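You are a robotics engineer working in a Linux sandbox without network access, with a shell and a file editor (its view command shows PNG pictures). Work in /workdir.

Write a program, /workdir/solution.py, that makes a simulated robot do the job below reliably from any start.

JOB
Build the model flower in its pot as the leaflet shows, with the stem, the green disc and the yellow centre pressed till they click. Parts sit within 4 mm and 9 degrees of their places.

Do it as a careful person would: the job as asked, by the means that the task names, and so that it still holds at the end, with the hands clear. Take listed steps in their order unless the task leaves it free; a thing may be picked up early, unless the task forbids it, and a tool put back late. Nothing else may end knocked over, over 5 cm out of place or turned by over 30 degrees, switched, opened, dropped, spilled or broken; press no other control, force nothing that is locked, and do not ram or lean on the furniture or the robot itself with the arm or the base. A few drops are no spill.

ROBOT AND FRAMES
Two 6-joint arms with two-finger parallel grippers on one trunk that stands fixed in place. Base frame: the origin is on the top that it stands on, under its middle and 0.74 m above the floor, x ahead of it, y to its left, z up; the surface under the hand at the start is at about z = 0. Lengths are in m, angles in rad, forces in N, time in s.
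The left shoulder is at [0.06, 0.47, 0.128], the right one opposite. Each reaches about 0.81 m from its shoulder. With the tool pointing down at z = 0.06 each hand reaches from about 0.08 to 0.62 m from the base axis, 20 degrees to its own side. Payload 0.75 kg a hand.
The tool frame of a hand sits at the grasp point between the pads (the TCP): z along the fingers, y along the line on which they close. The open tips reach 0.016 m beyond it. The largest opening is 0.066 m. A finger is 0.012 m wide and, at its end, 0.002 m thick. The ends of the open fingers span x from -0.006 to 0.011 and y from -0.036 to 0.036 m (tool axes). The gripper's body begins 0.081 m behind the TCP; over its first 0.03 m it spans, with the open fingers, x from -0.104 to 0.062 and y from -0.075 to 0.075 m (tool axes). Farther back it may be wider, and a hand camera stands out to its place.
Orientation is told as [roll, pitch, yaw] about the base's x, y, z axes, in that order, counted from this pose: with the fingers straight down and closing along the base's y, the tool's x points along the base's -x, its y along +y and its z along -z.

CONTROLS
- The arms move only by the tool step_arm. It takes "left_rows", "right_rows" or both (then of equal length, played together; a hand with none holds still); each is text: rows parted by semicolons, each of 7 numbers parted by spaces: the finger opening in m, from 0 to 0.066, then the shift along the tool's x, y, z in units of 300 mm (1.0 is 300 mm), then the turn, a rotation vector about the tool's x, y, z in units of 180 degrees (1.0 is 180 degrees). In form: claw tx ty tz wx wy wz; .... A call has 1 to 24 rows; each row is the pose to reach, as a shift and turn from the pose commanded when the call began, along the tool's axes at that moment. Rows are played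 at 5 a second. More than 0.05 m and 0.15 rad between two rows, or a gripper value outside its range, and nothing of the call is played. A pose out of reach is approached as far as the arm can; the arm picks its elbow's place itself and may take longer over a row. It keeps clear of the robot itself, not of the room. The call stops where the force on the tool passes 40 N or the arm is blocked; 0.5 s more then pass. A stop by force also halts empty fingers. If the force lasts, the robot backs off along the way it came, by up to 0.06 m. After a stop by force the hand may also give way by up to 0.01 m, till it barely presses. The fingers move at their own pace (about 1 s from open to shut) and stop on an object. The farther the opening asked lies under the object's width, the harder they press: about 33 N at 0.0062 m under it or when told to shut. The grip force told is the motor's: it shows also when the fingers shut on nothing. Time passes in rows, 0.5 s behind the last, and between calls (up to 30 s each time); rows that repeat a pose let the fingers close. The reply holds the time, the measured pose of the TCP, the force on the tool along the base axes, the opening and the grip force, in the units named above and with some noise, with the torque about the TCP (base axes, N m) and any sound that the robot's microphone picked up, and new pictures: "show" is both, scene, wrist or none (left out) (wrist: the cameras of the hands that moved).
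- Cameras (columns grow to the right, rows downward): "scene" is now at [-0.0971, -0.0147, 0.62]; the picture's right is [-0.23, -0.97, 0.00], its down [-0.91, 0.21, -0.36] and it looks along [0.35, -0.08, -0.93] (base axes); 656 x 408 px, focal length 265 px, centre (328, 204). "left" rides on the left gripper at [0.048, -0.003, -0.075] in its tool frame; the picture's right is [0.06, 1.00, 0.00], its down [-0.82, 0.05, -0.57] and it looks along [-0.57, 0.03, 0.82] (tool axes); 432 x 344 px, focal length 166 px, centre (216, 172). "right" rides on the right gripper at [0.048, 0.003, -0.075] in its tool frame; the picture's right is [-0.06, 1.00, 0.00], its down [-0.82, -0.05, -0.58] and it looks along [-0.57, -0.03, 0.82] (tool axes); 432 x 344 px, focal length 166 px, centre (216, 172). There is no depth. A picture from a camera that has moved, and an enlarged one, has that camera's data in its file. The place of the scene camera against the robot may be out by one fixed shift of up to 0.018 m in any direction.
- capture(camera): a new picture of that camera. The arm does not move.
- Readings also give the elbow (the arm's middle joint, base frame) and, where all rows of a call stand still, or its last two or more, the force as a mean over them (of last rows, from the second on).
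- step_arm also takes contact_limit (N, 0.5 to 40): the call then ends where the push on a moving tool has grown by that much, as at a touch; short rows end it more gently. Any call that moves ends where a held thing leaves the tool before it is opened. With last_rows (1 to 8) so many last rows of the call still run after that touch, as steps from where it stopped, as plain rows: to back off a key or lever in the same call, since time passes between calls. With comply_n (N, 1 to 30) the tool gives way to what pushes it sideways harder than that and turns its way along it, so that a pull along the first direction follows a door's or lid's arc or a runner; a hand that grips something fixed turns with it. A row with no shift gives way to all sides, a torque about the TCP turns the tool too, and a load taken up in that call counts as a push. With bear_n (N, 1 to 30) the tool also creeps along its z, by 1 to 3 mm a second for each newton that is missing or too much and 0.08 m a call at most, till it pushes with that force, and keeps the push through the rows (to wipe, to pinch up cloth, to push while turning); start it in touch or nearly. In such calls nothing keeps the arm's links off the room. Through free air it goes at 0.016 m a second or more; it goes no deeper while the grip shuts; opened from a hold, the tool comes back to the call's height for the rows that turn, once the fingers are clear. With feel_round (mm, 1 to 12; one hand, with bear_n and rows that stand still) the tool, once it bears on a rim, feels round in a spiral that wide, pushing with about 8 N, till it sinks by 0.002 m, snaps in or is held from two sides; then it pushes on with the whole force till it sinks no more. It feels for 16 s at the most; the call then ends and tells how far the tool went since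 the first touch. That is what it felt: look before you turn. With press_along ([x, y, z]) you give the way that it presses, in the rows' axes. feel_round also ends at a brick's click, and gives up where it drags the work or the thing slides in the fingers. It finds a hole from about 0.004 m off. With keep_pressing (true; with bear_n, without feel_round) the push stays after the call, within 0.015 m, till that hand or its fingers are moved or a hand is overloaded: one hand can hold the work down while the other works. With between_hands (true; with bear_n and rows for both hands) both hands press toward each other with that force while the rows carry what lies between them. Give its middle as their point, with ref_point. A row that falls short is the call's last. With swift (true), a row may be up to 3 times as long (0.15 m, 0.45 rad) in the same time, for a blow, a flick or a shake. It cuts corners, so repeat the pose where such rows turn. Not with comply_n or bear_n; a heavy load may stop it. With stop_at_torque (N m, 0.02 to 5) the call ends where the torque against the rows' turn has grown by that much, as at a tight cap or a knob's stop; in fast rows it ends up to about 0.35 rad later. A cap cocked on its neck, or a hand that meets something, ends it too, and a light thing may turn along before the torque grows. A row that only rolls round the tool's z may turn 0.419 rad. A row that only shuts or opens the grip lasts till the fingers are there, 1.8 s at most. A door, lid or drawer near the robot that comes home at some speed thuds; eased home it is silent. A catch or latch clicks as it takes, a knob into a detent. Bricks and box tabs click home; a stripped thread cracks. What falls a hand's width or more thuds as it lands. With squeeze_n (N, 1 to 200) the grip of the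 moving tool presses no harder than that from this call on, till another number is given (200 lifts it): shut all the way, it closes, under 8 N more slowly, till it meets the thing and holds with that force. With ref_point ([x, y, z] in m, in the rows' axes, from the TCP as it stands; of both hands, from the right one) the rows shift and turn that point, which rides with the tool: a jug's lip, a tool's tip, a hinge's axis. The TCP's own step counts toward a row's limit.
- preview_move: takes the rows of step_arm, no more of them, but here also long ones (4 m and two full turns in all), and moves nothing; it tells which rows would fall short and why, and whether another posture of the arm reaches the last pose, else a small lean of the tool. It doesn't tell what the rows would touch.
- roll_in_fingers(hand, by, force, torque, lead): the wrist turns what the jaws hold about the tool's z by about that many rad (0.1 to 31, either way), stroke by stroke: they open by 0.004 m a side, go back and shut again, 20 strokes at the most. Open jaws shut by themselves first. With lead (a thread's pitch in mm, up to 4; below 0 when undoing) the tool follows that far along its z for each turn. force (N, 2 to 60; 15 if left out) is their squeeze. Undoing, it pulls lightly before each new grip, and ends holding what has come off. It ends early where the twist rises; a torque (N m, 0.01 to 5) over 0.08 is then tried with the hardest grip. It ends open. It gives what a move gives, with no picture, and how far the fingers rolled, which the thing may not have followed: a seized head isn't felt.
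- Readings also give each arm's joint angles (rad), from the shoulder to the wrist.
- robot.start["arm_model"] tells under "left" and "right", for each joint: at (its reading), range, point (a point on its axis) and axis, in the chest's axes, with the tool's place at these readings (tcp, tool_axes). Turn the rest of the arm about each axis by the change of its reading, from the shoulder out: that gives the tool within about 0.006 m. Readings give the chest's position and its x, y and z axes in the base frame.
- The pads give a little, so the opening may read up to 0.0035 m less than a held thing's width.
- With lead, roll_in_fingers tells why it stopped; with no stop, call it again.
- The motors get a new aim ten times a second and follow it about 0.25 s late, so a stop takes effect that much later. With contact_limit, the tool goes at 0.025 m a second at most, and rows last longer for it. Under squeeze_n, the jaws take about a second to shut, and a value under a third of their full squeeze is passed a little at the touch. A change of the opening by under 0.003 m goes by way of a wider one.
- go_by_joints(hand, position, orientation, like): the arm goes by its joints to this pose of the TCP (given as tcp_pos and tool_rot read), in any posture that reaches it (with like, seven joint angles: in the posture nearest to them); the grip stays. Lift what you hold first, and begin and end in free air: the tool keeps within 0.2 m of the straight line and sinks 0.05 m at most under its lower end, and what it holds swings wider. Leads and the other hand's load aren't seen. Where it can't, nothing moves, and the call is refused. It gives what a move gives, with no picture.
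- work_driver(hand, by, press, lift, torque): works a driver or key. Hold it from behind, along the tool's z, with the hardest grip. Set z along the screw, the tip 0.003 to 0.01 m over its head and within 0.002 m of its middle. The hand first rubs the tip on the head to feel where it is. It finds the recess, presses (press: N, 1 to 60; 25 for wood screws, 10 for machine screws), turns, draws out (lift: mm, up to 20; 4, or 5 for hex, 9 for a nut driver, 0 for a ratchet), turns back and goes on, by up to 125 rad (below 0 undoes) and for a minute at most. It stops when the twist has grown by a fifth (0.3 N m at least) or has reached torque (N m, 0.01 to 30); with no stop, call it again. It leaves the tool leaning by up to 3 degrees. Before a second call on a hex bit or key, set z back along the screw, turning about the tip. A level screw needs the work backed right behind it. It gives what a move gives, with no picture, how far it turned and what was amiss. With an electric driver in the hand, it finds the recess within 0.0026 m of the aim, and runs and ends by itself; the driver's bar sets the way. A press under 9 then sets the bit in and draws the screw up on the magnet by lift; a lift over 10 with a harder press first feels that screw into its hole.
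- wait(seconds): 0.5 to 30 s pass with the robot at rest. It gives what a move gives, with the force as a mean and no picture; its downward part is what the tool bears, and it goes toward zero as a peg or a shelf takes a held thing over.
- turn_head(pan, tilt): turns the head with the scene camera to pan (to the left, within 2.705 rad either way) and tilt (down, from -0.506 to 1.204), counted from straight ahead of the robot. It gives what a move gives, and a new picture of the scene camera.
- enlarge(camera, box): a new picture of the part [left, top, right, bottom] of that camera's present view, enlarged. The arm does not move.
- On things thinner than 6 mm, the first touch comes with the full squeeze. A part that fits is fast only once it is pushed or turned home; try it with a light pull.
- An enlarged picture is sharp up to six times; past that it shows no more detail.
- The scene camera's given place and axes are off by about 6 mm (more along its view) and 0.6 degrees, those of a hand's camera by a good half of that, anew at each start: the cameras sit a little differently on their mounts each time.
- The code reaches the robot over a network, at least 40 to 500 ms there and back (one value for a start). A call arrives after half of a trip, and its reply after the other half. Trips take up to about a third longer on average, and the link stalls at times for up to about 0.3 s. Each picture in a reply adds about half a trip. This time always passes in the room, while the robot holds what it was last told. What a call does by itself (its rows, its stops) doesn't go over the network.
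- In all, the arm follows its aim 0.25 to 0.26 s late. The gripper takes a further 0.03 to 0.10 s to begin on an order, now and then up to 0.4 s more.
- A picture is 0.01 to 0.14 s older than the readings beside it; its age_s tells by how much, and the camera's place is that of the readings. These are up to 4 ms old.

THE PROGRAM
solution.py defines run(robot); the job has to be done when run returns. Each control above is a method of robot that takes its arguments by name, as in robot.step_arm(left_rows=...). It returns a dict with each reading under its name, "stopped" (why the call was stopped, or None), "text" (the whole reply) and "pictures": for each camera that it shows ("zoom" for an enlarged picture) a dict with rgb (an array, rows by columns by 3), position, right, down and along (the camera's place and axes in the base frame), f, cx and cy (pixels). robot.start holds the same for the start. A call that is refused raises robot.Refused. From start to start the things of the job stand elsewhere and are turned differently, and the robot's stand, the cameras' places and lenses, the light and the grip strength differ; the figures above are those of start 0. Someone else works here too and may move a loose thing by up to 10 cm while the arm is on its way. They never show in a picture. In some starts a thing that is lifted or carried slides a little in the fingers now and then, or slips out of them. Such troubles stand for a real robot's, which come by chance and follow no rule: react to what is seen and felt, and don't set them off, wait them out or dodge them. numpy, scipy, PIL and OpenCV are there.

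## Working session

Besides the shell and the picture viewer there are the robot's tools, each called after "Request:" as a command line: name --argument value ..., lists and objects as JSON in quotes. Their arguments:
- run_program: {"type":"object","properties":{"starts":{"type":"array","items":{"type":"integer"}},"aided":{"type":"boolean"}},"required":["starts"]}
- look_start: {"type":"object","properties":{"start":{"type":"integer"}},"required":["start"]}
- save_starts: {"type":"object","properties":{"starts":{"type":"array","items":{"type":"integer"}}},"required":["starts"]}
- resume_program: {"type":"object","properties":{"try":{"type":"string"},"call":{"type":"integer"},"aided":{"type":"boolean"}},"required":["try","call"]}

Start 0 reads:
t: 0.0
left_tcp_pos: [0.3073, 0.1771, 0.2428]
left_tool_rot: [0.009, 0.007, 0.0]
left_wrist_force: [0.1, 0.4, 0.0]
left_moment: [0.03, 0.05, 0.0]
left_opening: 0.0661
left_gripper_force: 0.1
left_joint angles: [0.869, 0.091, 0.0, 1.41, 0.0, 1.653, 0.869]
left_elbow: [0.1153, 0.4046, 0.4195]
right_tcp_pos: [0.2773, -0.0858, 0.2908]
right_tool_rot: [-0.011, 0.007, 0.002]
right_wrist_force: [0.0, 0.9, -0.1]
right_moment: [-0.05, 0.04, 0.0]
right_opening: 0.0661
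right_gripper_force: 0.0
right_joint angles: [1.056, 0.365, 0.0, 0.855, 0.002, 1.936, 1.054]
right_elbow: [0.1405, -0.3291, 0.3875]
chest position: [-0.0, 0.0002, 0.1281]
chest axes: [[1.0, 0.0, 0.0], [0.0, 1.0, 0.0], [0.0, 0.0, 1.0]]
head pan, tilt: [-0.229, 1.201]
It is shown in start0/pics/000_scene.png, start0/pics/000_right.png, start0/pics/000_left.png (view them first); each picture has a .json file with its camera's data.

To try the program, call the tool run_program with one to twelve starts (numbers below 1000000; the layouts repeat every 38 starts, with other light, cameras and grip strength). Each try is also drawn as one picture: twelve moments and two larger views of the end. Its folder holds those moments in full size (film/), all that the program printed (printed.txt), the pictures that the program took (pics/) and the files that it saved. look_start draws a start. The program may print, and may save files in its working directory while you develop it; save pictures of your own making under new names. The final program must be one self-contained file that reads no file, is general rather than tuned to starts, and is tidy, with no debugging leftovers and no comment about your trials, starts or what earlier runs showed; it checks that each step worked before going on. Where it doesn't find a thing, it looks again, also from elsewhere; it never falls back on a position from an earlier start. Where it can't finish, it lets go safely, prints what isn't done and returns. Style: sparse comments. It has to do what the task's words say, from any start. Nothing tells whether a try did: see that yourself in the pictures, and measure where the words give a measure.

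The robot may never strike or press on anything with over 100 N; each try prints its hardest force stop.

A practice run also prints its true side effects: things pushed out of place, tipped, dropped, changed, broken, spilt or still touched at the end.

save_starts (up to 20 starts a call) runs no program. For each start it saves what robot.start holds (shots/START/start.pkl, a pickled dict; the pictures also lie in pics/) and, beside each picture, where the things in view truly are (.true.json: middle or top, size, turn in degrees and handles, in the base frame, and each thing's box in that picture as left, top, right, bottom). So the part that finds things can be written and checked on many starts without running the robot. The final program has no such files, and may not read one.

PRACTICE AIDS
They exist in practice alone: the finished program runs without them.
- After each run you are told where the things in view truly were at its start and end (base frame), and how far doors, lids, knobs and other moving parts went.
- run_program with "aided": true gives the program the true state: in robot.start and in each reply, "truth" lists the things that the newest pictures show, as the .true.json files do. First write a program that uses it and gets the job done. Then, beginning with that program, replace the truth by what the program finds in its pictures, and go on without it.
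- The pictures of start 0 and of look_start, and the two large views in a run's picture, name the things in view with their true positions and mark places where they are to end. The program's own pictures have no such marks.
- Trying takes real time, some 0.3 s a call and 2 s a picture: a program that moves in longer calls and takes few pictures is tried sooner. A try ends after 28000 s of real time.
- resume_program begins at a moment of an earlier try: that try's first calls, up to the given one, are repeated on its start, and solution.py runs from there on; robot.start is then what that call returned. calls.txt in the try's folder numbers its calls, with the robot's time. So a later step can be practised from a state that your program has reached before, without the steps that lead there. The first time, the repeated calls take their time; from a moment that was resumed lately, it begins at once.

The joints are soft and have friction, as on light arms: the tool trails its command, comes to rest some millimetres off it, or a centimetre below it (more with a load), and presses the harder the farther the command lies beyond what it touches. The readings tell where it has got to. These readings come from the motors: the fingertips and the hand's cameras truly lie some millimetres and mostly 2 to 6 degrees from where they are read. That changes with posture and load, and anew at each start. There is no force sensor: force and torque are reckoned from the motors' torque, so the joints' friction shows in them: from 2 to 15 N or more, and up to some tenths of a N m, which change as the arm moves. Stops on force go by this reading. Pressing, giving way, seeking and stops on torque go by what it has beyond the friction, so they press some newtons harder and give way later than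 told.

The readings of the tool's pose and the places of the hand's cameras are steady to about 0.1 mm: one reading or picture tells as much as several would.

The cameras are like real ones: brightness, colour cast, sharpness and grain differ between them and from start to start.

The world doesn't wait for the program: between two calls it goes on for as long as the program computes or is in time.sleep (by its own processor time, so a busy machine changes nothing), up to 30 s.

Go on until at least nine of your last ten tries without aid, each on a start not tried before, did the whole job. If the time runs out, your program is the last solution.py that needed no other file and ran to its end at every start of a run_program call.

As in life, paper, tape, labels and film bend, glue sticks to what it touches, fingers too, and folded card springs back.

```bash
cd /workdir; ls -laR . | head -50; cat start0/pics/*.json; nproc; free -g
```

```text
.:
total 16
drwxr-xr-x  4 agent agent 4096 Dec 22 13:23 .
drwxr-xr-x 22 root  root  4096 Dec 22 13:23 ..
drwxr-xr-x  2 agent agent 4096 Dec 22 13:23 pics
drwxr-xr-x  3 agent agent 4096 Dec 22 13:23 start0

./pics:
total 8
drwxr-xr-x 2 agent agent 4096 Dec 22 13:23 .
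drwxr-xr-x 4 agent agent 4096 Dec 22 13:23 ..

./start0:
total 12
drwxr-xr-x 3 agent agent 4096 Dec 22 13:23 .
drwxr-xr-x 4 agent agent 4096 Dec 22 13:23 ..
drwxr-xr-x 2 agent agent 4096 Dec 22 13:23 pics

./start0/pics:
total 860
drwxr-xr-x 2 agent agent   4096 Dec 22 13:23 .
drwxr-xr-x 3 agent agent   4096 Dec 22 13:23 ..
-rw-r--r-- 1 agent agent    197 Jan  1  1970 000_left.json
-rw-r--r-- 1 agent agent 209833 Jan  1  1970 000_left.png
-rw-r--r-- 1 agent agent    197 Jan  1  1970 000_right.json
-rw-r--r-- 1 agent agent 205469 Jan  1  1970 000_right.png
-rw-r--r-- 1 agent agent    197 Jan  1  1970 000_scene.json
-rw-r--r-- 1 agent agent 437165 Jan  1  1970 000_scene.png
{"position": [0.2594, 0.1734, 0.3182], "right": [-0.0585, 0.9982, 0.0096], "down": [0.8203, 0.0427, 0.5705], "along": [0.569, 0.0413, -0.8213], "f": 166.1, "cx": 216.0, "cy": 172.0, "age_s": 0.086}{"position": [0.2293, -0.0803, 0.3656], "right": [0.0591, 0.9982, -0.0104], "down": [0.82, -0.0426, 0.5708], "along": [0.5693, -0.0423, -0.8211], "f": 166.1, "cx": 216.0, "cy": 172.0, "age_s": 0.1}{"position": [-0.0971, -0.0147, 0.62], "right": [-0.2273, -0.9738, 0.0], "down": [-0.9076, 0.2119, -0.3624], "along": [0.3529, -0.0824, -0.932], "f": 264.8, "cx": 328.0, "cy": 204.0, "age_s": 0.09}2
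               total        used        free      shared  buff/cache   available
Mem:               3           0           3           0           0           3
Swap:              0           0           0
```

View /workdir/start0/pics/000_scene.png

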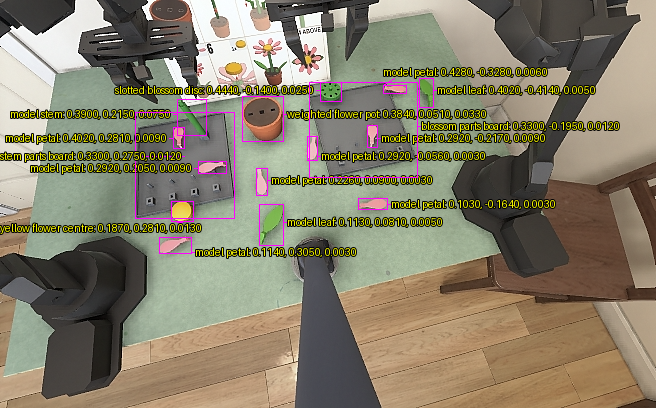

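View /workdir/start0/pics/000_right.png

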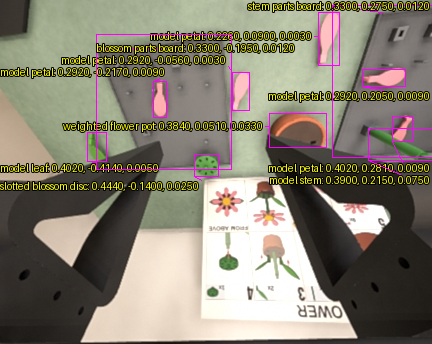

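View /workdir/start0/pics/000_left.png

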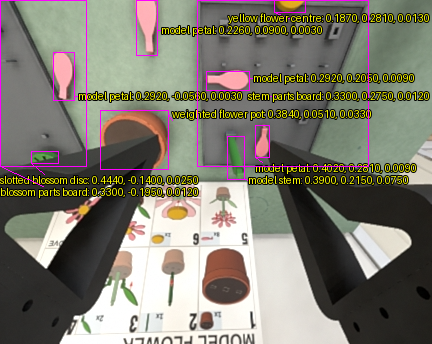

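Request:
save_starts --starts '[0,1,2,3,4,5,6,7,8,9,10,11,12,13,14,15,16,17,18,19]'

```text
shots/0: start.pkl, pics/000_scene.true.json, pics/000_right.true.json, pics/000_left.true.json
shots/1: start.pkl, pics/000_scene.true.json, pics/000_right.true.json, pics/000_left.true.json
shots/2: start.pkl, pics/000_scene.true.json, pics/000_right.true.json, pics/000_left.true.json
shots/3: start.pkl, pics/000_scene.true.json, pics/000_right.true.json, pics/000_left.true.json
shots/4: start.pkl, pics/000_scene.true.json, pics/000_right.true.json, pics/000_left.true.json
shots/5: start.pkl, pics/000_scene.true.json, pics/000_right.true.json, pics/000_left.true.json
shots/6: start.pkl, pics/000_scene.true.json, pics/000_right.true.json, pics/000_left.true.json
shots/7: start.pkl, pics/000_scene.true.json, pics/000_right.true.json, pics/000_left.true.json
shots/8: start.pkl, pics/000_scene.true.json, pics/000_right.true.json, pics/000_left.true.json
shots/9: start.pkl, pics/000_scene.true.json, pics/000_right.true.json, pics/000_left.true.json
shots/10: start.pkl, pics/000_scene.true.json, pics/000_right.true.json, pics/000_left.true.json
shots/11: start.pkl, pics/000_scene.true.json, pics/000_right.true.json, pics/000_left.true.json
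shots/12: start.pkl, pics/000_scene.true.json, pics/000_right.true.json, pics/000_left.true.json
shots/13: start.pkl, pics/000_scene.true.json, pics/000_right.true.json, pics/000_left.true.json
shots/14: start.pkl, pics/000_scene.true.json, pics/000_right.true.json, pics/000_left.true.json
shots/15: start.pkl, pics/000_scene.true.json, pics/000_right.true.json, pics/000_left.true.json
shots/16: start.pkl, pics/000_scene.true.json, pics/000_right.true.json, pics/000_left.true.json
shots/17: start.pkl, pics/000_scene.true.json, pics/000_right.true.json, pics/000_left.true.json
shots/18: start.pkl, pics/000_scene.true.json, pics/000_right.true.json, pics/000_left.true.json
shots/19: start.pkl, pics/000_scene.true.json, pics/000_right.true.json, pics/000_left.true.json
```

Request:
look_start --start 1

```text
t: 0.0
left_tcp_pos: [0.3464, 0.0774, 0.2414]
left_tool_rot: [0.011, 0.007, 0.0]
left_wrist_force: [-0.4, 0.1, -0.5]
left_moment: [0.0, 0.0, -0.05]
left_opening: 0.0659
left_gripper_force: 0.1
left_joint angles: [0.941, 0.517, 0.0, 0.777, 0.0, 1.861, 0.939]
left_elbow: [0.1747, 0.3116, 0.3602]
right_tcp_pos: [0.3449, -0.2364, 0.2662]
right_tool_rot: [-0.007, 0.009, 0.004]
right_wrist_force: [0.2, 0.1, 0.3]
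right_moment: [-0.03, -0.01, 0.01]
right_opening: 0.066
right_gripper_force: 0.1
right_joint angles: [0.686, 0.045, 0.0, 1.388, 0.0, 1.719, 0.682]
right_elbow: [0.1179, -0.4226, 0.4248]
chest position: [0.0002, 0.0, 0.1279]
chest axes: [[1.0, 0.0004, 0.0], [-0.0004, 1.0, 0.0], [0.0, 0.0, 1.0]]
head pan, tilt: [-0.096, 0.993]
pictures: runs/002_start1/pics/000_scene.png, runs/002_start1/pics/000_right.png, runs/002_start1/pics/000_left.png
```

```bash
cd /workdir; cat shots/0/pics/000_scene.true.json; python3 -c "
import pickle
s=pickle.load(open('shots/0/start.pkl','rb'))
for k,v in s.items():
    if k=='pictures':
        for c,p in v.items(): print(c,{a:(b if a!='rgb' else b.shape) for a,b in p.items()})
    else: print(k,repr(v))
"; python3 -V; pip list 2>/dev/null
```

```text
{"time_s": 0.0, "things": [{"name": "weighted flower pot", "centre": [0.384, 0.051, 0.033], "size": [0.098, 0.098, 0.066], "yaw": 91.0, "tilt": 0, "foot_top_z": [0.0, 0.066], "box": [242, 96, 283, 141]}, {"name": "model petal", "centre": [0.114, 0.305, 0.003], "size": [0.068, 0.027, 0.024], "yaw": 97.0, "tilt": 18, "foot_top_z": [-0.019, 0.025], "box": [159, 237, 191, 253]}, {"name": "model petal", "centre": [0.292, 0.205, 0.009], "size": [0.068, 0.027, 0.024], "yaw": 88.0, "tilt": 18, "foot_top_z": [-0.013, 0.031], "box": [198, 161, 226, 173]}, {"name": "model petal", "centre": [0.402, 0.281, 0.009], "size": [0.068, 0.027, 0.024], "yaw": 5.0, "tilt": 18, "foot_top_z": [-0.013, 0.031], "box": [173, 127, 184, 148]}, {"name": "model petal", "centre": [0.226, 0.09, 0.003], "size": [0.068, 0.027, 0.024], "yaw": 177.0, "tilt": 18, "foot_top_z": [-0.019, 0.025], "box": [256, 168, 267, 195]}, {"name": "model petal", "centre": [0.292, -0.217, 0.009], "size": [0.068, 0.027, 0.024], "yaw": -20.0, "tilt":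 18, "foot_top_z": [-0.013, 0.031], "box": [367, 125, 377, 147]}, {"name": "model petal", "centre": [0.103, -0.164, 0.003], "size": [0.068, 0.027, 0.024], "yaw": -94.0, "tilt": 18, "foot_top_z": [-0.019, 0.025], "box": [358, 198, 387, 209]}, {"name": "model petal", "centre": [0.428, -0.328, 0.006], "size": [0.068, 0.027, 0.024], "yaw": -93.0, "tilt": 23, "foot_top_z": [-0.018, 0.031], "box": [383, 85, 406, 93]}, {"name": "model petal", "centre": [0.292, -0.056, 0.003], "size": [0.068, 0.027, 0.024], "yaw": 160.0, "tilt": 18, "foot_top_z": [-0.019, 0.025], "box": [307, 136, 317, 160]}, {"name": "model leaf", "centre": [0.113, 0.081, 0.005], "size": [0.079, 0.034, 0.083], "yaw": -37.0, "tilt": 50, "foot_top_z": [-0.052, 0.063], "box": [259, 204, 283, 245]}, {"name": "model leaf", "centre": [0.402, -0.414, 0.005], "size": [0.079, 0.034, 0.083], "yaw": -8.0, "tilt": 50, "foot_top_z": [-0.052, 0.063], "box": [419, 78, 433, 107]}, {"name": "model stem", "centre": [0.39, 0.215, 0.075], "size": [0.016, 0.016, 0.134], "yaw": -90.0, "tilt": 0, "foot_top_z": [0.008, 0.142], "box": [177, 99, 206, 135]}, {"name": "slotted blossom disc", "centre": [0.444, -0.14, 0.025], "size": [0.058, 0.058, 0.038], "yaw": -56.0, "tilt": 0, "foot_top_z": [0.006, 0.044], "box": [320, 82, 341, 101]}, {"name": "yellow flower centre", "centre": [0.187, 0.281, 0.013], "size": [0.046, 0.046, 0.022], "yaw": 93.0, "tilt": 10, "foot_top_z": [-0.002, 0.028], "box": [171, 201, 193, 221]}, {"name": "stem parts board", "centre": [0.33, 0.275, 0.012], "size": [0.23, 0.26, 0.024], "yaw": -90.0, "tilt": 0, "foot_top_z": [0.0, 0.024], "box": [135, 112, 234, 218]}, {"name": "blossom parts board", "centre": [0.33, -0.195, 0.012], "size": [0.23, 0.26, 0.024], "yaw": -90.0, "tilt": 0, "foot_top_z": [0.0, 0.024], "box": [309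, 82, 417, 177]}]}stopped None
text 't: 0.0\nleft_tcp_pos: [0.3073, 0.1771, 0.2428]\nleft_tool_rot: [0.009, 0.007, 0.0]\nleft_wrist_force: [0.1, 0.4, 0.0]\nleft_moment: [0.03, 0.05, 0.0]\nleft_opening: 0.0661\nleft_gripper_force: 0.1\nleft_joint angles: [0.869, 0.091, 0.0, 1.41, 0.0, 1.653, 0.869]\nleft_elbow: [0.1153, 0.4046, 0.4195]\nright_tcp_pos: [0.2773, -0.0858, 0.2908]\nright_tool_rot: [-0.011, 0.007, 0.002]\nright_wrist_force: [0.0, 0.9, -0.1]\nright_moment: [-0.05, 0.04, 0.0]\nright_opening: 0.0661\nright_gripper_force: 0.0\nright_joint angles: [1.056, 0.365, 0.0, 0.855, 0.002, 1.936, 1.054]\nright_elbow: [0.1405, -0.3291, 0.3875]\nchest position: [-0.0, 0.0002, 0.1281]\nchest axes: [[1.0, 0.0, 0.0], [0.0, 1.0, 0.0], [0.0, 0.0, 1.0]]\nhead pan, tilt: [-0.229, 1.201]'
t 0.0
left_tcp_pos [0.3073, 0.1771, 0.2428]
left_tool_rot [0.009, 0.007, 0.0]
left_wrist_force [0.1, 0.4, 0.0]
left_moment [0.03, 0.05, 0.0]
left_opening 0.0661
left_gripper_force 0.1
left_joint angles [0.869, 0.091, 0.0, 1.41, 0.0, 1.653, 0.869]
left_elbow [0.1153, 0.4046, 0.4195]
right_tcp_pos [0.2773, -0.0858, 0.2908]
right_tool_rot [-0.011, 0.007, 0.002]
right_wrist_force [0.0, 0.9, -0.1]
right_moment [-0.05, 0.04, 0.0]
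right_opening 0.0661
right_gripper_force 0.0
right_joint angles [1.056, 0.365, 0.0, 0.855, 0.002, 1.936, 1.054]
right_elbow [0.1405, -0.3291, 0.3875]
chest position [-0.0, 0.0002, 0.1281]
chest axes [[1.0, 0.0, 0.0], [0.0, 1.0, 0.0], [0.0, 0.0, 1.0]]
head pan, tilt [-0.229, 1.201]
scene {'position': array([-0.0971, -0.0147,  0.62  ]), 'right': array([-0.2273, -0.9738,  0.    ]), 'down': array([-0.9076,  0.2119, -0.3624]), 'along': array([ 0.3529, -0.0824, -0.932 ]), 'f': 264.8, 'cx': 328.0, 'cy': 204.0, 'age_s': 0.09, 'rgb': (408, 656, 3)}
right {'position': array([ 0.2293, -0.0803,  0.3656]), 'right': array([ 0.0591,  0.9982, -0.0104]), 'down': array([ 0.82  , -0.0426,  0.5708]), 'along': array([ 0.5693, -0.0423, -0.8211]), 'f': 166.1, 'cx': 216.0, 'cy': 172.0, 'age_s': 0.1, 'rgb': (344, 432, 3)}
left {'position': array([0.2594, 0.1734, 0.3182]), 'right': array([-0.0585,  0.9982,  0.0096]), 'down': array([0.8203, 0.0427, 0.5705]), 'along': array([ 0.569 ,  0.0413, -0.8213]), 'f': 166.1, 'cx': 216.0, 'cy': 172.0, 'age_s': 0.086, 'rgb': (344, 432, 3)}
arm_model {'left': {'at': [0.87005, 0.09023, 0.0, 1.4111, 0.0007, 1.65213, 0.86865], 'range': [[-3.05433, 3.05433], [-1.81514, 1.22173], [0.0, 0.0], [0.03491, 3.10669], [-3.05433, 3.05433], [-1.8326, 2.19911], [-3.05433, 3.05433]], 'point': [[0.06, 0.47, -0.048], [0.06, 0.47, 0.0], [0.06, 0.47, 0.0], [0.1157, 0.404, 0.2935], [0.2443, 0.2515, 0.3073], [0.3087, 0.1753, 0.3143], [0.3078, 0.1762, 0.2095]], 'axis': [[0.0, 0.0, -1.0], [0.7643, 0.6448, 0.0], [0.0, 0.0, 0.0], [0.7643, 0.6448, 0.0], [-0.6433, 0.7625, -0.0695], [0.7643, 0.6448, -0.0006], [0.008, -0.0086, 0.9999]], 'slides': [False, False, False, False, False, False, False], 'tcp': [0.3071, 0.177, 0.1146], 'tool_axes': [[-1.0, 0.0005, 0.0073], [0.0006, 1.0, 0.0086], [-0.0073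, 0.0086, -0.9999]]}, 'right': {'at': [1.05575, 0.36408, 0.0, 0.85486, 0.0014, 1.93574, 1.05418], 'range': [[-3.05433, 3.05433], [-1.81514, 1.22173], [0.0, 0.0], [0.03491, 3.10669], [-3.05433, 3.05433], [-1.8326, 2.19911], [-3.05433, 3.05433]], 'point': [[0.06, -0.47, -0.048], [0.06, -0.47, 0.0], [0.06, -0.47, 0.0], [0.14, -0.3286, 0.2592], [0.2325, -0.1652, 0.3281], [0.2787, -0.0835, 0.3626], [0.2779, -0.0846, 0.2578]], 'axis': [[0.0, 0.0, 1.0], [-0.8703, 0.4925, 0.0], [0.0, 0.0, 0.0], [-0.8703, 0.4925, 0.0], [0.4623, 0.817, 0.3446], [-0.8705, 0.4921, 0.0014], [-0.0076, -0.0107, -0.9999]], 'slides': [False, False, False, False, False, False, False], 'tcp': [0.2773, -0.0857, 0.1628], 'tool_axes': [[-1.0, -0.0013, 0.0069], [-0.0013, 0.9999, -0.0107], [-0.0068, -0.0107, -0.9999]]}}
Python 3.13.15
```

View /workdir/runs/002_start1/pics/000_scene.png

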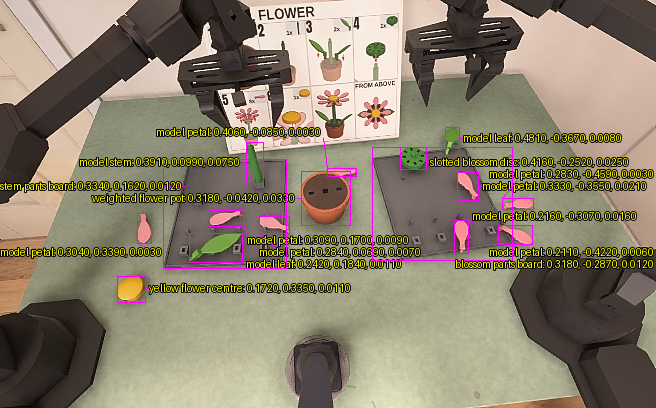

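Request:
save_starts --starts '[20,21,22,23,24,25,26,27,28,29,30,31,32,33,34,35,36,37]'

```text
shots/20: start.pkl, pics/000_scene.true.json, pics/000_right.true.json, pics/000_left.true.json
shots/21: start.pkl, pics/000_scene.true.json, pics/000_right.true.json, pics/000_left.true.json
shots/22: start.pkl, pics/000_scene.true.json, pics/000_right.true.json, pics/000_left.true.json
shots/23: start.pkl, pics/000_scene.true.json, pics/000_right.true.json, pics/000_left.true.json
shots/24: start.pkl, pics/000_scene.true.json, pics/000_right.true.json, pics/000_left.true.json
shots/25: start.pkl, pics/000_scene.true.json, pics/000_right.true.json, pics/000_left.true.json
shots/26: start.pkl, pics/000_scene.true.json, pics/000_right.true.json, pics/000_left.true.json
shots/27: start.pkl, pics/000_scene.true.json, pics/000_right.true.json, pics/000_left.true.json
shots/28: start.pkl, pics/000_scene.true.json, pics/000_right.true.json, pics/000_left.true.json
shots/29: start.pkl, pics/000_scene.true.json, pics/000_right.true.json, pics/000_left.true.json
shots/30: start.pkl, pics/000_scene.true.json, pics/000_right.true.json, pics/000_left.true.json
shots/31: start.pkl, pics/000_scene.true.json, pics/000_right.true.json, pics/000_left.true.json
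shots/32: start.pkl, pics/000_scene.true.json, pics/000_right.true.json, pics/000_left.true.json
shots/33: start.pkl, pics/000_scene.true.json, pics/000_right.true.json, pics/000_left.true.json
shots/34: start.pkl, pics/000_scene.true.json, pics/000_right.true.json, pics/000_left.true.json
shots/35: start.pkl, pics/000_scene.true.json, pics/000_right.true.json, pics/000_left.true.json
shots/36: start.pkl, pics/000_scene.true.json, pics/000_right.true.json, pics/000_left.true.json
shots/37: start.pkl, pics/000_scene.true.json, pics/000_right.true.json, pics/000_left.true.json
```

```bash
cd /workdir; cat > solution.py <<'EOF'
import numpy as np
def proj(p,P):
    d=np.array(P)-p['position']
    return np.array([p['cx']+p['f']*d@p['right']/(d@p['along']), p['cy']+p['f']*d@p['down']/(d@p['along'])])
def run(robot):
    s=robot.start
    print(s.keys())
    print(s.get('truth'))
    r=robot.go_by_joints(hand='left',position=[0.3,0.5,0.3],orientation=[0,0,0])
    print(r['text'])
    r=robot.go_by_joints(hand='right',position=[0.3,-0.55,0.3],orientation=[0,0,0])
    print(r['text'])
    r=robot.turn_head(pan=0.0,tilt=0.9)
    print(r.keys())
    print(r['text'])
    p=r['pictures']['scene']
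    tr=r['truth']
    print(tr)
    def z(P,w):
        u,v=proj(p,P)
        r=robot.enlarge(camera='scene',box=[int(u-w),int(v-w*0.62),int(u+w),int(v+w*0.62)])
        q=r['pictures']['zoom']
        print(r['text'],q['rgb'].shape,q['f'],q['cx'],q['cy'])
    z([0.58,0.08,0.12],130)
    for y in (0.22,0.08,-0.06):
        for zz in (0.06,0.17):
            z([0.56+zz*0.4,y,zz],55)
    z([0.384,0.051,0.05],40)
    z([0.39,0.215,0.075],50)
    z([0.444,-0.14,0.025],30)
    z([0.187,0.281,0.013],30)
    z([0.113,0.081,0.005],40)
    z([0.226,0.09,0.005],40)
    z([0.33,0.275,0.005],100)
    z([0.33,-0.195,0.005],100)
EOF
python3 - <<'EOF'
import json
for s in range(38):
    t=json.load(open(f'/workdir/shots/{s}/pics/000_scene.true.json'))['things']
    print(s)
    for o in t:
        if 'petal' in o['name']: continue
        print('   ',o['name'][:14],o['centre'],o['yaw'],o['tilt'],o['size'], end=';')
    print()
    print('    petals',[(o['centre'],o['tilt']) for o in t if 'petal' in o['name']])
EOF
```

```text
0
    weighted flowe [0.384, 0.051, 0.033] 91.0 0 [0.098, 0.098, 0.066];    model leaf [0.113, 0.081, 0.005] -37.0 50 [0.079, 0.034, 0.083];    model leaf [0.402, -0.414, 0.005] -8.0 50 [0.079, 0.034, 0.083];    model stem [0.39, 0.215, 0.075] -90.0 0 [0.016, 0.016, 0.134];    slotted blosso [0.444, -0.14, 0.025] -56.0 0 [0.058, 0.058, 0.038];    yellow flower  [0.187, 0.281, 0.013] 93.0 10 [0.046, 0.046, 0.022];    stem parts boa [0.33, 0.275, 0.012] -90.0 0 [0.23, 0.26, 0.024];    blossom parts  [0.33, -0.195, 0.012] -90.0 0 [0.23, 0.26, 0.024];
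    petals [([0.114, 0.305, 0.003], 18), ([0.292, 0.205, 0.009], 18), ([0.402, 0.281, 0.009], 18), ([0.226, 0.09, 0.003], 18), ([0.292, -0.217, 0.009], 18), ([0.103, -0.164, 0.003], 18), ([0.428, -0.328, 0.006], 23), ([0.292, -0.056, 0.003], 18)]
1
    weighted flowe [0.318, -0.042, 0.033] -85.0 0 [0.098, 0.098, 0.066];    model leaf [0.242, 0.184, 0.011] -55.0 50 [0.079, 0.034, 0.083];    model leaf [0.481, -0.367, 0.008] -28.0 53 [0.079, 0.034, 0.083];    model stem [0.391, 0.099, 0.075] -93.0 0 [0.016, 0.016, 0.134];    slotted blosso [0.416, -0.252, 0.025] 178.0 0 [0.058, 0.058, 0.038];    yellow flower  [0.172, 0.335, 0.011] 46.0 0 [0.046, 0.046, 0.022];    stem parts boa [0.334, 0.162, 0.012] -93.0 0 [0.23, 0.26, 0.024];    blossom parts  [0.318, -0.287, 0.012] -87.0 0 [0.23, 0.26, 0.024];
    petals [([0.309, 0.17, 0.009], 18), ([0.284, 0.069, 0.007], 15), ([0.304, 0.339, 0.003], 18), ([0.406, -0.085, 0.003], 18), ([0.333, -0.355, 0.021], 10), ([0.211, -0.422, 0.006], 23), ([0.216, -0.307, 0.016], 12), ([0.283, -0.459, 0.003], 18)]
2
    weighted flowe [0.342, -0.04, 0.033] 8.0 0 [0.098, 0.098, 0.066];    model leaf [0.348, 0.286, 0.009] 5.0 60 [0.079, 0.034, 0.083];    model leaf [0.392, -0.312, 0.011] -166.0 50 [0.079, 0.034, 0.083];    model stem [0.39, 0.115, 0.075] -90.0 0 [0.016, 0.016, 0.134];    slotted blosso [0.093, -0.154, 0.019] -134.0 0 [0.058, 0.058, 0.038];    yellow flower  [0.528, 0.2, 0.011] 51.0 0 [0.046, 0.046, 0.022];    stem parts boa [0.33, 0.175, 0.012] -90.0 0 [0.23, 0.26, 0.024];    blossom parts  [0.33, -0.295, 0.012] -90.0 0 [0.23, 0.26, 0.024];
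    petals [([0.335, 0.132, 0.009], 18), ([0.294, 0.357, 0.003], 18), ([0.102, 0.19, 0.003], 18), ([0.114, 0.034, 0.003], 18), ([0.29, -0.325, 0.009], 18), ([0.461, -0.446, 0.003], 18), ([0.434, -0.228, 0.009], 18), ([0.233, -0.064, 0.003], 18)]
3
    weighted flowe [0.312, -0.021, 0.033] -173.0 0 [0.098, 0.098, 0.066];    model leaf [0.273, 0.311, 0.008] -108.0 46 [0.079, 0.034, 0.083];    model leaf [0.389, -0.332, 0.011] -29.0 50 [0.079, 0.034, 0.083];    model stem [0.39, 0.115, 0.075] -90.0 0 [0.016, 0.016, 0.134];    slotted blosso [0.434, -0.063, 0.019] -126.0 0 [0.058, 0.058, 0.038];    yellow flower  [0.433, 0.219, 0.017] 94.0 0 [0.046, 0.046, 0.022];    stem parts boa [0.33, 0.175, 0.012] -90.0 0 [0.23, 0.26, 0.024];    model flower l [0.609, -0.023, 0.133] -89.0 0 [0.42, 0.193, 0.265];
    petals [([0.356, 0.226, 0.016], 65), ([0.45, 0.316, 0.003], 18), ([0.3, 0.087, 0.011], 15), ([0.178, 0.152, 0.003], 18), ([0.257, -0.116, 0.003], 18), ([0.081, -0.211, 0.003], 18), ([0.38, -0.235, 0.01], 23), ([0.474, -0.364, 0.006], 24)]
4
    weighted flowe [0.208, 0.019, 0.033] -91.0 0 [0.098, 0.098, 0.066];    model leaf [0.324, 0.25, 0.008] -14.0 53 [0.079, 0.034, 0.083];    model leaf [0.299, -0.111, 0.005] 1.0 50 [0.079, 0.034, 0.083];    model stem [0.24, 0.165, 0.075] -90.0 0 [0.016, 0.016, 0.134];    slotted blosso [0.217, -0.223, 0.025] -164.0 0 [0.058, 0.058, 0.038];    yellow flower  [0.094, 0.063, 0.011] -83.0 0 [0.046, 0.046, 0.022];    model flower l [0.449, -0.031, 0.133] -87.0 0 [0.42, 0.193, 0.265];    stem parts boa [0.18, 0.225, 0.012] -90.0 0 [0.23, 0.26, 0.024];
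    petals [([-0.055, 0.197, 0.003], 18), ([0.207, 0.366, 0.003], 18), ([0.118, 0.212, 0.019], 6), ([0.299, 0.128, 0.008], 10), ([0.149, -0.085, 0.003], 18), ([0.087, -0.046, 0.003], 18), ([0.013, -0.33, 0.003], 18), ([0.14, -0.228, 0.009], 18)]
5
    weighted flowe [0.31, 0.04, 0.033] -93.0 0 [0.098, 0.098, 0.066];    model leaf [0.507, 0.23, 0.014] 58.0 146 [0.079, 0.034, 0.083];    model leaf [0.447, -0.009, 0.005] 91.0 50 [0.079, 0.034, 0.083];    model stem [0.385, 0.209, 0.075] -85.0 0 [0.016, 0.016, 0.134];    slotted blosso [0.427, -0.129, 0.025] 38.0 0 [0.058, 0.058, 0.038];    yellow flower  [0.249, 0.458, 0.011] 142.0 0 [0.046, 0.046, 0.022];    blossom parts  [0.33, -0.195, 0.012] -90.0 0 [0.23, 0.26, 0.024];    stem parts boa [0.32, 0.264, 0.012] -85.0 0 [0.23, 0.26, 0.024];
    petals [([0.226, 0.34, 0.014], 51), ([0.157, 0.19, 0.003], 18), ([0.334, 0.244, 0.009], 18), ([0.358, 0.143, 0.006], 23), ([0.317, -0.331, 0.003], 18), ([0.54, -0.307, 0.003], 18), ([0.213, -0.125, 0.013], 30), ([0.241, -0.047, 0.003], 18)]
6
    weighted flowe [0.252, 0.006, 0.033] -94.0 0 [0.098, 0.098, 0.066];    model leaf [0.315, 0.096, 0.005] -147.0 50 [0.079, 0.034, 0.083];    model leaf [0.058, -0.157, 0.008] 29.0 46 [0.079, 0.034, 0.083];    model stem [0.29, 0.215, 0.075] -90.0 0 [0.016, 0.016, 0.134];    slotted blosso [0.321, -0.115, 0.025] 105.0 0 [0.058, 0.058, 0.038];    yellow flower  [0.3, 0.3, 0.017] -54.0 0 [0.046, 0.046, 0.022];    model flower l [0.501, 0.067, 0.133] -90.0 0 [0.42, 0.193, 0.265];    blossom parts  [0.204, -0.19, 0.012] -92.0 0 [0.23, 0.26, 0.024];
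    petals [([0.146, 0.143, 0.006], 23), ([0.101, 0.253, 0.011], 18), ([0.198, 0.231, 0.009], 18), ([0.263, 0.436, 0.003], 18), ([0.359, -0.232, 0.007], 172), ([0.313, -0.368, 0.003], 18), ([0.139, 0.003, 0.003], 18), ([0.089, -0.347, 0.003], 18)]
7
    weighted flowe [0.288, -0.042, 0.033] -107.0 0 [0.098, 0.098, 0.066];    model leaf [0.337, 0.368, 0.005] -177.0 50 [0.079, 0.034, 0.083];    model leaf [0.446, -0.505, 0.005] -69.0 50 [0.079, 0.034, 0.083];    model stem [0.35, 0.106, 0.075] -90.0 0 [0.016, 0.016, 0.134];    slotted blosso [0.422, -0.195, 0.025] -99.0 0 [0.058, 0.058, 0.038];    yellow flower  [0.405, 0.174, 0.017] 64.0 0 [0.046, 0.046, 0.022];    stem parts boa [0.29, 0.166, 0.012] -90.0 0 [0.23, 0.26, 0.024];    blossom parts  [0.33, -0.295, 0.012] -90.0 0 [0.23, 0.26, 0.024];
    petals [([0.361, 0.259, 0.009], 18), ([0.226, 0.263, 0.009], 18), ([0.282, 0.139, 0.009], 18), ([0.201, 0.069, 0.009], 18), ([0.411, -0.116, 0.003], 18), ([0.129, -0.19, 0.003], 18), ([0.362, -0.287, 0.009], 18), ([0.295, -0.378, 0.009], 18)]
8
    weighted flowe [0.393, 0.054, 0.033] 165.0 0 [0.098, 0.098, 0.066];    model leaf [0.447, 0.391, 0.008] 20.0 53 [0.079, 0.034, 0.083];    model leaf [0.405, -0.338, 0.008] 42.0 46 [0.079, 0.034, 0.083];    model stem [0.39, 0.215, 0.075] -90.0 0 [0.016, 0.016, 0.134];    slotted blosso [0.402, -0.126, 0.025] 42.0 0 [0.058, 0.058, 0.038];    yellow flower  [0.338, 0.463, 0.011] 152.0 0 [0.046, 0.046, 0.022];    blossom parts  [0.345, -0.22, 0.012] -88.0 0 [0.23, 0.26, 0.024];    stem parts boa [0.33, 0.275, 0.012] -90.0 0 [0.23, 0.26, 0.024];
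    petals [([0.296, 0.303, 0.016], 70), ([0.399, 0.292, 0.009], 18), ([0.324, 0.154, 0.007], 27), ([0.272, 0.042, 0.003], 18), ([0.083, -0.121, 0.003], 18), ([0.176, -0.344, 0.003], 18), ([0.312, -0.206, 0.016], 68), ([0.236, -0.041, 0.003], 18)]
9
    weighted flowe [0.347, 0.011, 0.033] 136.0 0 [0.098, 0.098, 0.066];    model leaf [0.189, 0.297, 0.022] 172.0 82 [0.079, 0.034, 0.083];    model leaf [0.294, -0.366, 0.008] -29.0 53 [0.079, 0.034, 0.083];    model stem [0.344, 0.16, 0.075] -89.0 0 [0.016, 0.016, 0.134];    slotted blosso [0.435, -0.274, 0.019] -167.0 0 [0.058, 0.058, 0.038];    yellow flower  [0.333, 0.417, 0.011] 126.0 0 [0.046, 0.046, 0.022];    stem parts boa [0.283, 0.219, 0.012] -89.0 0 [0.23, 0.26, 0.024];    model flower l [0.542, 0.013, 0.133] -89.0 0 [0.42, 0.193, 0.265];
    petals [([0.118, 0.051, 0.003], 18), ([0.189, 0.002, 0.003], 18), ([0.004, 0.165, 0.003], 18), ([0.222, 0.173, 0.016], 69), ([0.266, -0.244, 0.009], 18), ([0.301, -0.114, 0.006], 23), ([0.475, -0.376, 0.003], 18), ([0.134, -0.29, 0.003], 18)]
10
    weighted flowe [0.405, 0.035, 0.033] -142.0 0 [0.098, 0.098, 0.066];    model leaf [0.369, 0.448, 0.005] -7.0 50 [0.079, 0.034, 0.083];    model leaf [0.166, -0.286, 0.005] 90.0 50 [0.079, 0.034, 0.083];    model stem [0.39, 0.215, 0.075] -90.0 0 [0.016, 0.016, 0.134];    slotted blosso [0.434, -0.173, 0.025] 70.0 0 [0.058, 0.058, 0.038];    yellow flower  [0.105, 0.283, 0.011] 107.0 0 [0.046, 0.046, 0.022];    blossom parts  [0.33, -0.195, 0.012] -90.0 0 [0.23, 0.26, 0.024];    stem parts boa [0.33, 0.275, 0.012] -90.0 0 [0.23, 0.26, 0.024];
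    petals [([0.314, 0.193, 0.009], 18), ([0.21, 0.466, 0.003], 18), ([0.445, 0.15, 0.008], 9), ([0.285, 0.032, 0.003], 18), ([0.404, -0.073, 0.007], 26), ([0.245, -0.391, 0.003], 18), ([0.262, -0.199, 0.015], 62), ([0.387, -0.247, 0.009], 18)]
11
    weighted flowe [0.342, -0.033, 0.033] -174.0 0 [0.098, 0.098, 0.066];    model leaf [0.199, 0.27, 0.008] -61.0 58 [0.079, 0.034, 0.083];    model leaf [0.376, -0.508, 0.005] -24.0 50 [0.079, 0.034, 0.083];    model stem [0.39, 0.115, 0.075] -90.0 0 [0.016, 0.016, 0.134];    slotted blosso [0.504, -0.346, 0.019] 52.0 0 [0.058, 0.058, 0.038];    yellow flower  [0.22, 0.009, 0.011] -178.0 0 [0.046, 0.046, 0.022];    blossom parts  [0.352, -0.294, 0.012] -90.0 0 [0.23, 0.26, 0.024];    stem parts boa [0.33, 0.175, 0.012] -90.0 0 [0.23, 0.26, 0.024];
    petals [([0.292, 0.221, 0.009], 18), ([0.312, 0.367, 0.003], 18), ([0.405, 0.031, 0.007], 172), ([0.084, 0.044, 0.003], 18), ([0.332, -0.174, 0.006], 24), ([0.402, -0.336, 0.017], 11), ([0.245, -0.285, 0.011], 34), ([0.222, -0.206, 0.012], 19)]
12
    weighted flowe [0.311, -0.042, 0.033] -96.0 0 [0.098, 0.098, 0.066];    model leaf [0.261, 0.335, 0.005] -45.0 50 [0.079, 0.034, 0.083];    model leaf [0.456, -0.378, 0.008] 110.0 46 [0.079, 0.034, 0.083];    model stem [0.39, 0.115, 0.075] -90.0 0 [0.016, 0.016, 0.134];    slotted blosso [0.356, -0.155, 0.019] -115.0 0 [0.058, 0.058, 0.038];    yellow flower  [0.439, 0.199, 0.017] -63.0 0 [0.046, 0.046, 0.022];    stem parts boa [0.33, 0.175, 0.012] -90.0 0 [0.23, 0.26, 0.024];    blossom parts  [0.336, -0.283, 0.012] -91.0 0 [0.23, 0.26, 0.024];
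    petals [([0.392, 0.299, 0.006], 24), ([0.419, -0.021, 0.003], 18), ([0.237, 0.25, 0.016], 31), ([0.296, 0.051, 0.008], 9), ([0.292, -0.458, 0.003], 18), ([0.381, -0.322, 0.009], 18), ([0.148, -0.268, 0.003], 18), ([0.097, -0.091, 0.003], 18)]
13
    weighted flowe [0.293, 0.059, 0.033] 12.0 0 [0.098, 0.098, 0.066];    model leaf [0.447, 0.329, 0.008] 150.0 48 [0.079, 0.034, 0.083];    model leaf [0.338, -0.324, 0.005] -1.0 50 [0.079, 0.034, 0.083];    model stem [0.39, 0.215, 0.075] -90.0 0 [0.016, 0.016, 0.134];    slotted blosso [0.403, -0.155, 0.025] 137.0 0 [0.058, 0.058, 0.038];    yellow flower  [0.254, 0.47, 0.011] -69.0 0 [0.046, 0.046, 0.022];    blossom parts  [0.312, -0.183, 0.012] -90.0 0 [0.23, 0.26, 0.024];    stem parts boa [0.33, 0.275, 0.012] -90.0 0 [0.23, 0.26, 0.024];
    petals [([0.456, 0.226, 0.009], 20), ([0.455, 0.014, 0.003], 18), ([0.261, 0.328, 0.015], 60), ([0.367, 0.456, 0.003], 18), ([0.165, -0.288, 0.006], 23), ([0.305, -0.089, 0.01], 16), ([0.295, -0.211, 0.009], 18), ([0.381, -0.254, 0.009], 18)]
14
    weighted flowe [0.323, -0.033, 0.033] 49.0 0 [0.098, 0.098, 0.066];    model leaf [0.262, 0.401, 0.005] -107.0 50 [0.079, 0.034, 0.083];    model leaf [0.39, -0.327, 0.008] 146.0 46 [0.079, 0.034, 0.083];    model stem [0.34, 0.165, 0.075] -90.0 0 [0.016, 0.016, 0.134];    slotted blosso [0.298, -0.177, 0.025] 28.0 0 [0.058, 0.058, 0.038];    yellow flower  [0.267, 0.216, 0.017] -84.0 0 [0.046, 0.046, 0.022];    stem parts boa [0.28, 0.225, 0.012] -90.0 0 [0.23, 0.26, 0.024];    model flower l [0.555, -0.049, 0.133] -89.0 0 [0.42, 0.193, 0.265];
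    petals [([0.245, 0.296, 0.009], 18), ([0.358, 0.303, 0.009], 18), ([0.125, 0.283, 0.003], 18), ([0.159, 0.11, 0.008], 10), ([0.122, -0.272, 0.003], 18), ([0.398, -0.179, 0.007], 15), ([0.196, -0.432, 0.003], 18), ([0.39, -0.262, 0.01], 16)]
15
    weighted flowe [0.297, -0.075, 0.033] 176.0 0 [0.098, 0.098, 0.066];    model leaf [0.288, 0.06, 0.008] -90.0 53 [0.079, 0.034, 0.083];    model leaf [0.322, -0.453, 0.005] -14.0 50 [0.079, 0.034, 0.083];    model stem [0.39, 0.115, 0.075] -90.0 0 [0.016, 0.016, 0.134];    slotted blosso [0.423, -0.214, 0.025] -5.0 0 [0.058, 0.058, 0.038];    yellow flower  [0.413, -0.096, 0.011] 52.0 0 [0.046, 0.046, 0.022];    blossom parts  [0.33, -0.295, 0.012] -90.0 0 [0.23, 0.26, 0.024];    stem parts boa [0.33, 0.175, 0.012] -90.0 0 [0.23, 0.26, 0.024];
    petals [([0.065, 0.115, 0.003], 18), ([0.507, 0.271, 0.003], 18), ([0.34, 0.251, 0.016], 76), ([0.443, -0.008, 0.003], 18), ([0.391, -0.319, 0.009], 18), ([0.302, -0.244, 0.009], 18), ([0.296, -0.319, 0.009], 18), ([0.392, -0.405, 0.011], 15)]
16
    weighted flowe [0.325, -0.106, 0.033] -96.0 0 [0.098, 0.098, 0.066];    model leaf [0.223, 0.393, 0.005] 119.0 50 [0.079, 0.034, 0.083];    model leaf [0.271, -0.353, 0.017] 135.0 43 [0.079, 0.034, 0.083];    model stem [0.39, 0.115, 0.075] -90.0 0 [0.016, 0.016, 0.134];    slotted blosso [0.443, -0.015, 0.019] -140.0 0 [0.058, 0.058, 0.038];    yellow flower  [0.391, 0.367, 0.011] -61.0 0 [0.046, 0.046, 0.022];    stem parts boa [0.33, 0.175, 0.012] -90.0 0 [0.23, 0.26, 0.024];    blossom parts  [0.33, -0.295, 0.012] -90.0 0 [0.23, 0.26, 0.024];
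    petals [([0.233, 0.279, 0.01], 18), ([0.199, -0.011, 0.003], 18), ([0.445, 0.099, 0.011], 15), ([0.391, 0.187, 0.009], 18), ([0.376, -0.315, 0.009], 18), ([0.121, -0.341, 0.003], 18), ([0.296, -0.489, 0.003], 18), ([0.457, -0.198, 0.008], 10)]
17
    weighted flowe [0.309, -0.072, 0.033] -19.0 0 [0.098, 0.098, 0.066];    model leaf [0.389, 0.182, 0.011] -167.0 50 [0.079, 0.034, 0.083];    model leaf [0.424, -0.207, 0.012] -5.0 49 [0.079, 0.034, 0.083];    model stem [0.39, 0.115, 0.075] -90.0 0 [0.016, 0.016, 0.134];    slotted blosso [0.426, -0.111, 0.019] -94.0 0 [0.058, 0.058, 0.038];    yellow flower  [0.441, -0.003, 0.011] -114.0 0 [0.046, 0.046, 0.022];    stem parts boa [0.33, 0.175, 0.012] -90.0 0 [0.23, 0.26, 0.024];    blossom parts  [0.338, -0.297, 0.012] -88.0 0 [0.23, 0.26, 0.024];
    petals [([0.222, 0.296, 0.005], 29), ([0.179, 0.19, 0.003], 18), ([0.426, 0.255, 0.009], 18), ([0.312, 0.102, 0.009], 18), ([0.129, -0.316, 0.003], 18), ([0.444, -0.306, 0.007], 14), ([0.353, -0.323, 0.009], 18), ([0.276, -0.397, 0.009], 18)]
18
    weighted flowe [0.357, -0.084, 0.033] -120.0 0 [0.098, 0.098, 0.066];    model leaf [0.21, 0.027, 0.009] 128.0 45 [0.079, 0.034, 0.083];    model leaf [0.333, -0.242, 0.011] -179.0 50 [0.079, 0.034, 0.083];    model stem [0.34, 0.115, 0.075] -90.0 0 [0.016, 0.016, 0.134];    slotted blosso [0.208, -0.457, 0.019] 16.0 0 [0.058, 0.058, 0.038];    yellow flower  [0.232, 0.125, 0.017] -33.0 0 [0.046, 0.046, 0.022];    blossom parts  [0.28, -0.295, 0.012] -90.0 0 [0.23, 0.26, 0.024];Traceback (most recent call last):
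  File "<stdin>", line 7, in <module>
KeyError: 'yaw'
```

Request:
run_program --starts '[0]' --aided true

```text
start 0: the program ran to its end; ended at 16 s after 18 calls; force stops 0; side effects: none; picture: runs/004_start0/film.png
truly, at the start (base frame, m): weighted flower pot middle [0.384, 0.051, 0.033], turned 91.0 degrees; model petal middle [0.114, 0.305, 0.003], turned 97.0 degrees; model petal middle [0.292, 0.205, 0.009], turned 88.0 degrees; model petal middle [0.402, 0.281, 0.009], turned 5.0 degrees; model petal middle [0.226, 0.09, 0.003], turned 177.0 degrees; model petal middle [0.292, -0.217, 0.009], turned -20.0 degrees; model petal middle [0.103, -0.164, 0.003], turned -94.0 degrees; model petal middle [0.428, -0.328, 0.006], turned -93.0 degrees; model petal middle [0.292, -0.056, 0.003], turned 160.0 degrees; model leaf middle [0.113, 0.081, 0.005], turned -37.0 degrees; model leaf middle [0.402, -0.414, 0.005], turned -8.0 degrees; model stem middle [0.39, 0.215, 0.075], turned -90.0 degrees; slotted blossom disc middle [0.444, -0.14, 0.025], turned -56.0 degrees; yellow flower centre middle [0.187, 0.281, 0.013], turned 93.0 degrees; stem parts board middle [0.33, 0.275, 0.012], turned -90.0 degrees; blossom parts board middle [0.33, -0.195, 0.012], turned -90.0 degrees
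truly, at the end (base frame, m): weighted flower pot middle [0.384, 0.051, 0.033], turned 91.0 degrees; model petal middle [0.114, 0.305, 0.003], turned 97.0 degrees; model petal middle [0.292, 0.205, 0.009], turned 88.0 degrees; model petal middle [0.402, 0.281, 0.009], turned 5.0 degrees; model petal middle [0.226, 0.09, 0.003], turned 177.0 degrees; model petal middle [0.292, -0.217, 0.009], turned -20.0 degrees; model petal middle [0.103, -0.164, 0.003], turned -94.0 degrees; model petal middle [0.428, -0.328, 0.006], turned -93.0 degrees; model petal middle [0.292, -0.056, 0.003], turned 160.0 degrees; model leaf middle [0.113, 0.081, 0.005], turned -37.0 degrees; model leaf middle [0.402, -0.414, 0.005], turned -8.0 degrees; model stem middle [0.39, 0.215, 0.075], turned -90.0 degrees; slotted blossom disc middle [0.444, -0.14, 0.025], turned -56.0 degrees; yellow flower centre middle [0.187, 0.281, 0.013], turned 93.0 degrees; stem parts board middle [0.33, 0.275, 0.012], turned -90.0 degrees
el petal', 'centre': [0.103, -0.164, 0.003], 'size': [0.068, 0.027, 0.024], 'yaw': -94.0, 'tilt': 18, 'foot_top_z': [-0.019, 0.025]}, {'name': 'model petal', 'centre': [0.428, -0.328, 0.006], 'size': [0.068, 0.027, 0.024], 'yaw': -93.0, 'tilt': 23, 'foot_top_z': [-0.018, 0.031]}, {'name': 'model petal', 'centre': [0.292, -0.056, 0.003], 'size': [0.068, 0.027, 0.024], 'yaw': 160.0, 'tilt': 18, 'foot_top_z': [-0.019, 0.025]}, {'name': 'model leaf', 'centre': [0.113, 0.081, 0.005], 'size': [0.079, 0.034, 0.083], 'yaw': -37.0, 'tilt': 50, 'foot_top_z': [-0.052, 0.063]}, {'name': 'model leaf', 'centre': [0.402, -0.414, 0.005], 'size': [0.079, 0.034, 0.083], 'yaw': -8.0, 'tilt': 50, 'foot_top_z': [-0.052, 0.063]}, {'name': 'model stem', 'centre': [0.39, 0.215, 0.075], 'size': [0.016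, 0.016, 0.134], 'yaw': -90.0, 'tilt': 0, 'foot_top_z': [0.008, 0.142]}, {'name': 'slotted blossom disc', 'centre': [0.444, -0.14, 0.025], 'size': [0.058, 0.058, 0.038], 'yaw': -56.0, 'tilt': 0, 'foot_top_z': [0.006, 0.044]}, {'name': 'yellow flower centre', 'centre': [0.187, 0.281, 0.013], 'size': [0.046, 0.046, 0.022], 'yaw': 93.0, 'tilt': 10, 'foot_top_z': [-0.002, 0.028]}, {'name': 'stem parts board', 'centre': [0.33, 0.275, 0.012], 'size': [0.23, 0.26, 0.024], 'yaw': -90.0, 'tilt': 0, 'foot_top_z': [0.0, 0.024]}]
2.52 times; it has an f, cx and cy of its own (408, 656, 3) 668.1 396.1 356.6
5.96 times; it has an f, cx and cy of its own (408, 656, 3) 1579.2 733.5 484.3
5.96 times; it has an f, cx and cy of its own (408, 656, 3) 1579.2 763.3 704.9
5.96 times; it has an f, cx and cy of its own (408, 656, 3) 1579.2 477.1 484.3
5.96 times; it has an f, cx and cy of its own (408, 656, 3) 1579.2 489.0 704.9
5.96 times; it has an f, cx and cy of its own (408, 656, 3) 1579.2 220.7 484.3
5.96 times; it has an f, cx and cy of its own (408, 656, 3) 1579.2 214.7 704.9
8.16 times; it has an f, cx and cy of its own (408, 656, 3) 2160.8 483.0 171.4
6.56 times; it has an f, cx and cy of its own (408, 656, 3) 1737.1 846.2 223.7
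10.93 times; it has an f, cx and cy of its own (408, 656, 3) 2895.2 -164.0 275.1
10.93 times; it has an f, cx and cy of its own (408, 656, 3) 2895.2 1574.4 -632.4
8.20 times; it has an f, cx and cy of its own (408, 656, 3) 2171.4 623.2 -685.7
8.16 times; it has an f, cx and cy of its own (408, 656, 3) 2160.8 613.6 -310.1
3.28 times; it has an f, cx and cy of its own (408, 656, 3) 868.6 649.4 108.9
3.28 times; it has an f, cx and cy of its own (408, 656, 3) 868.6 105.0 108.9
```

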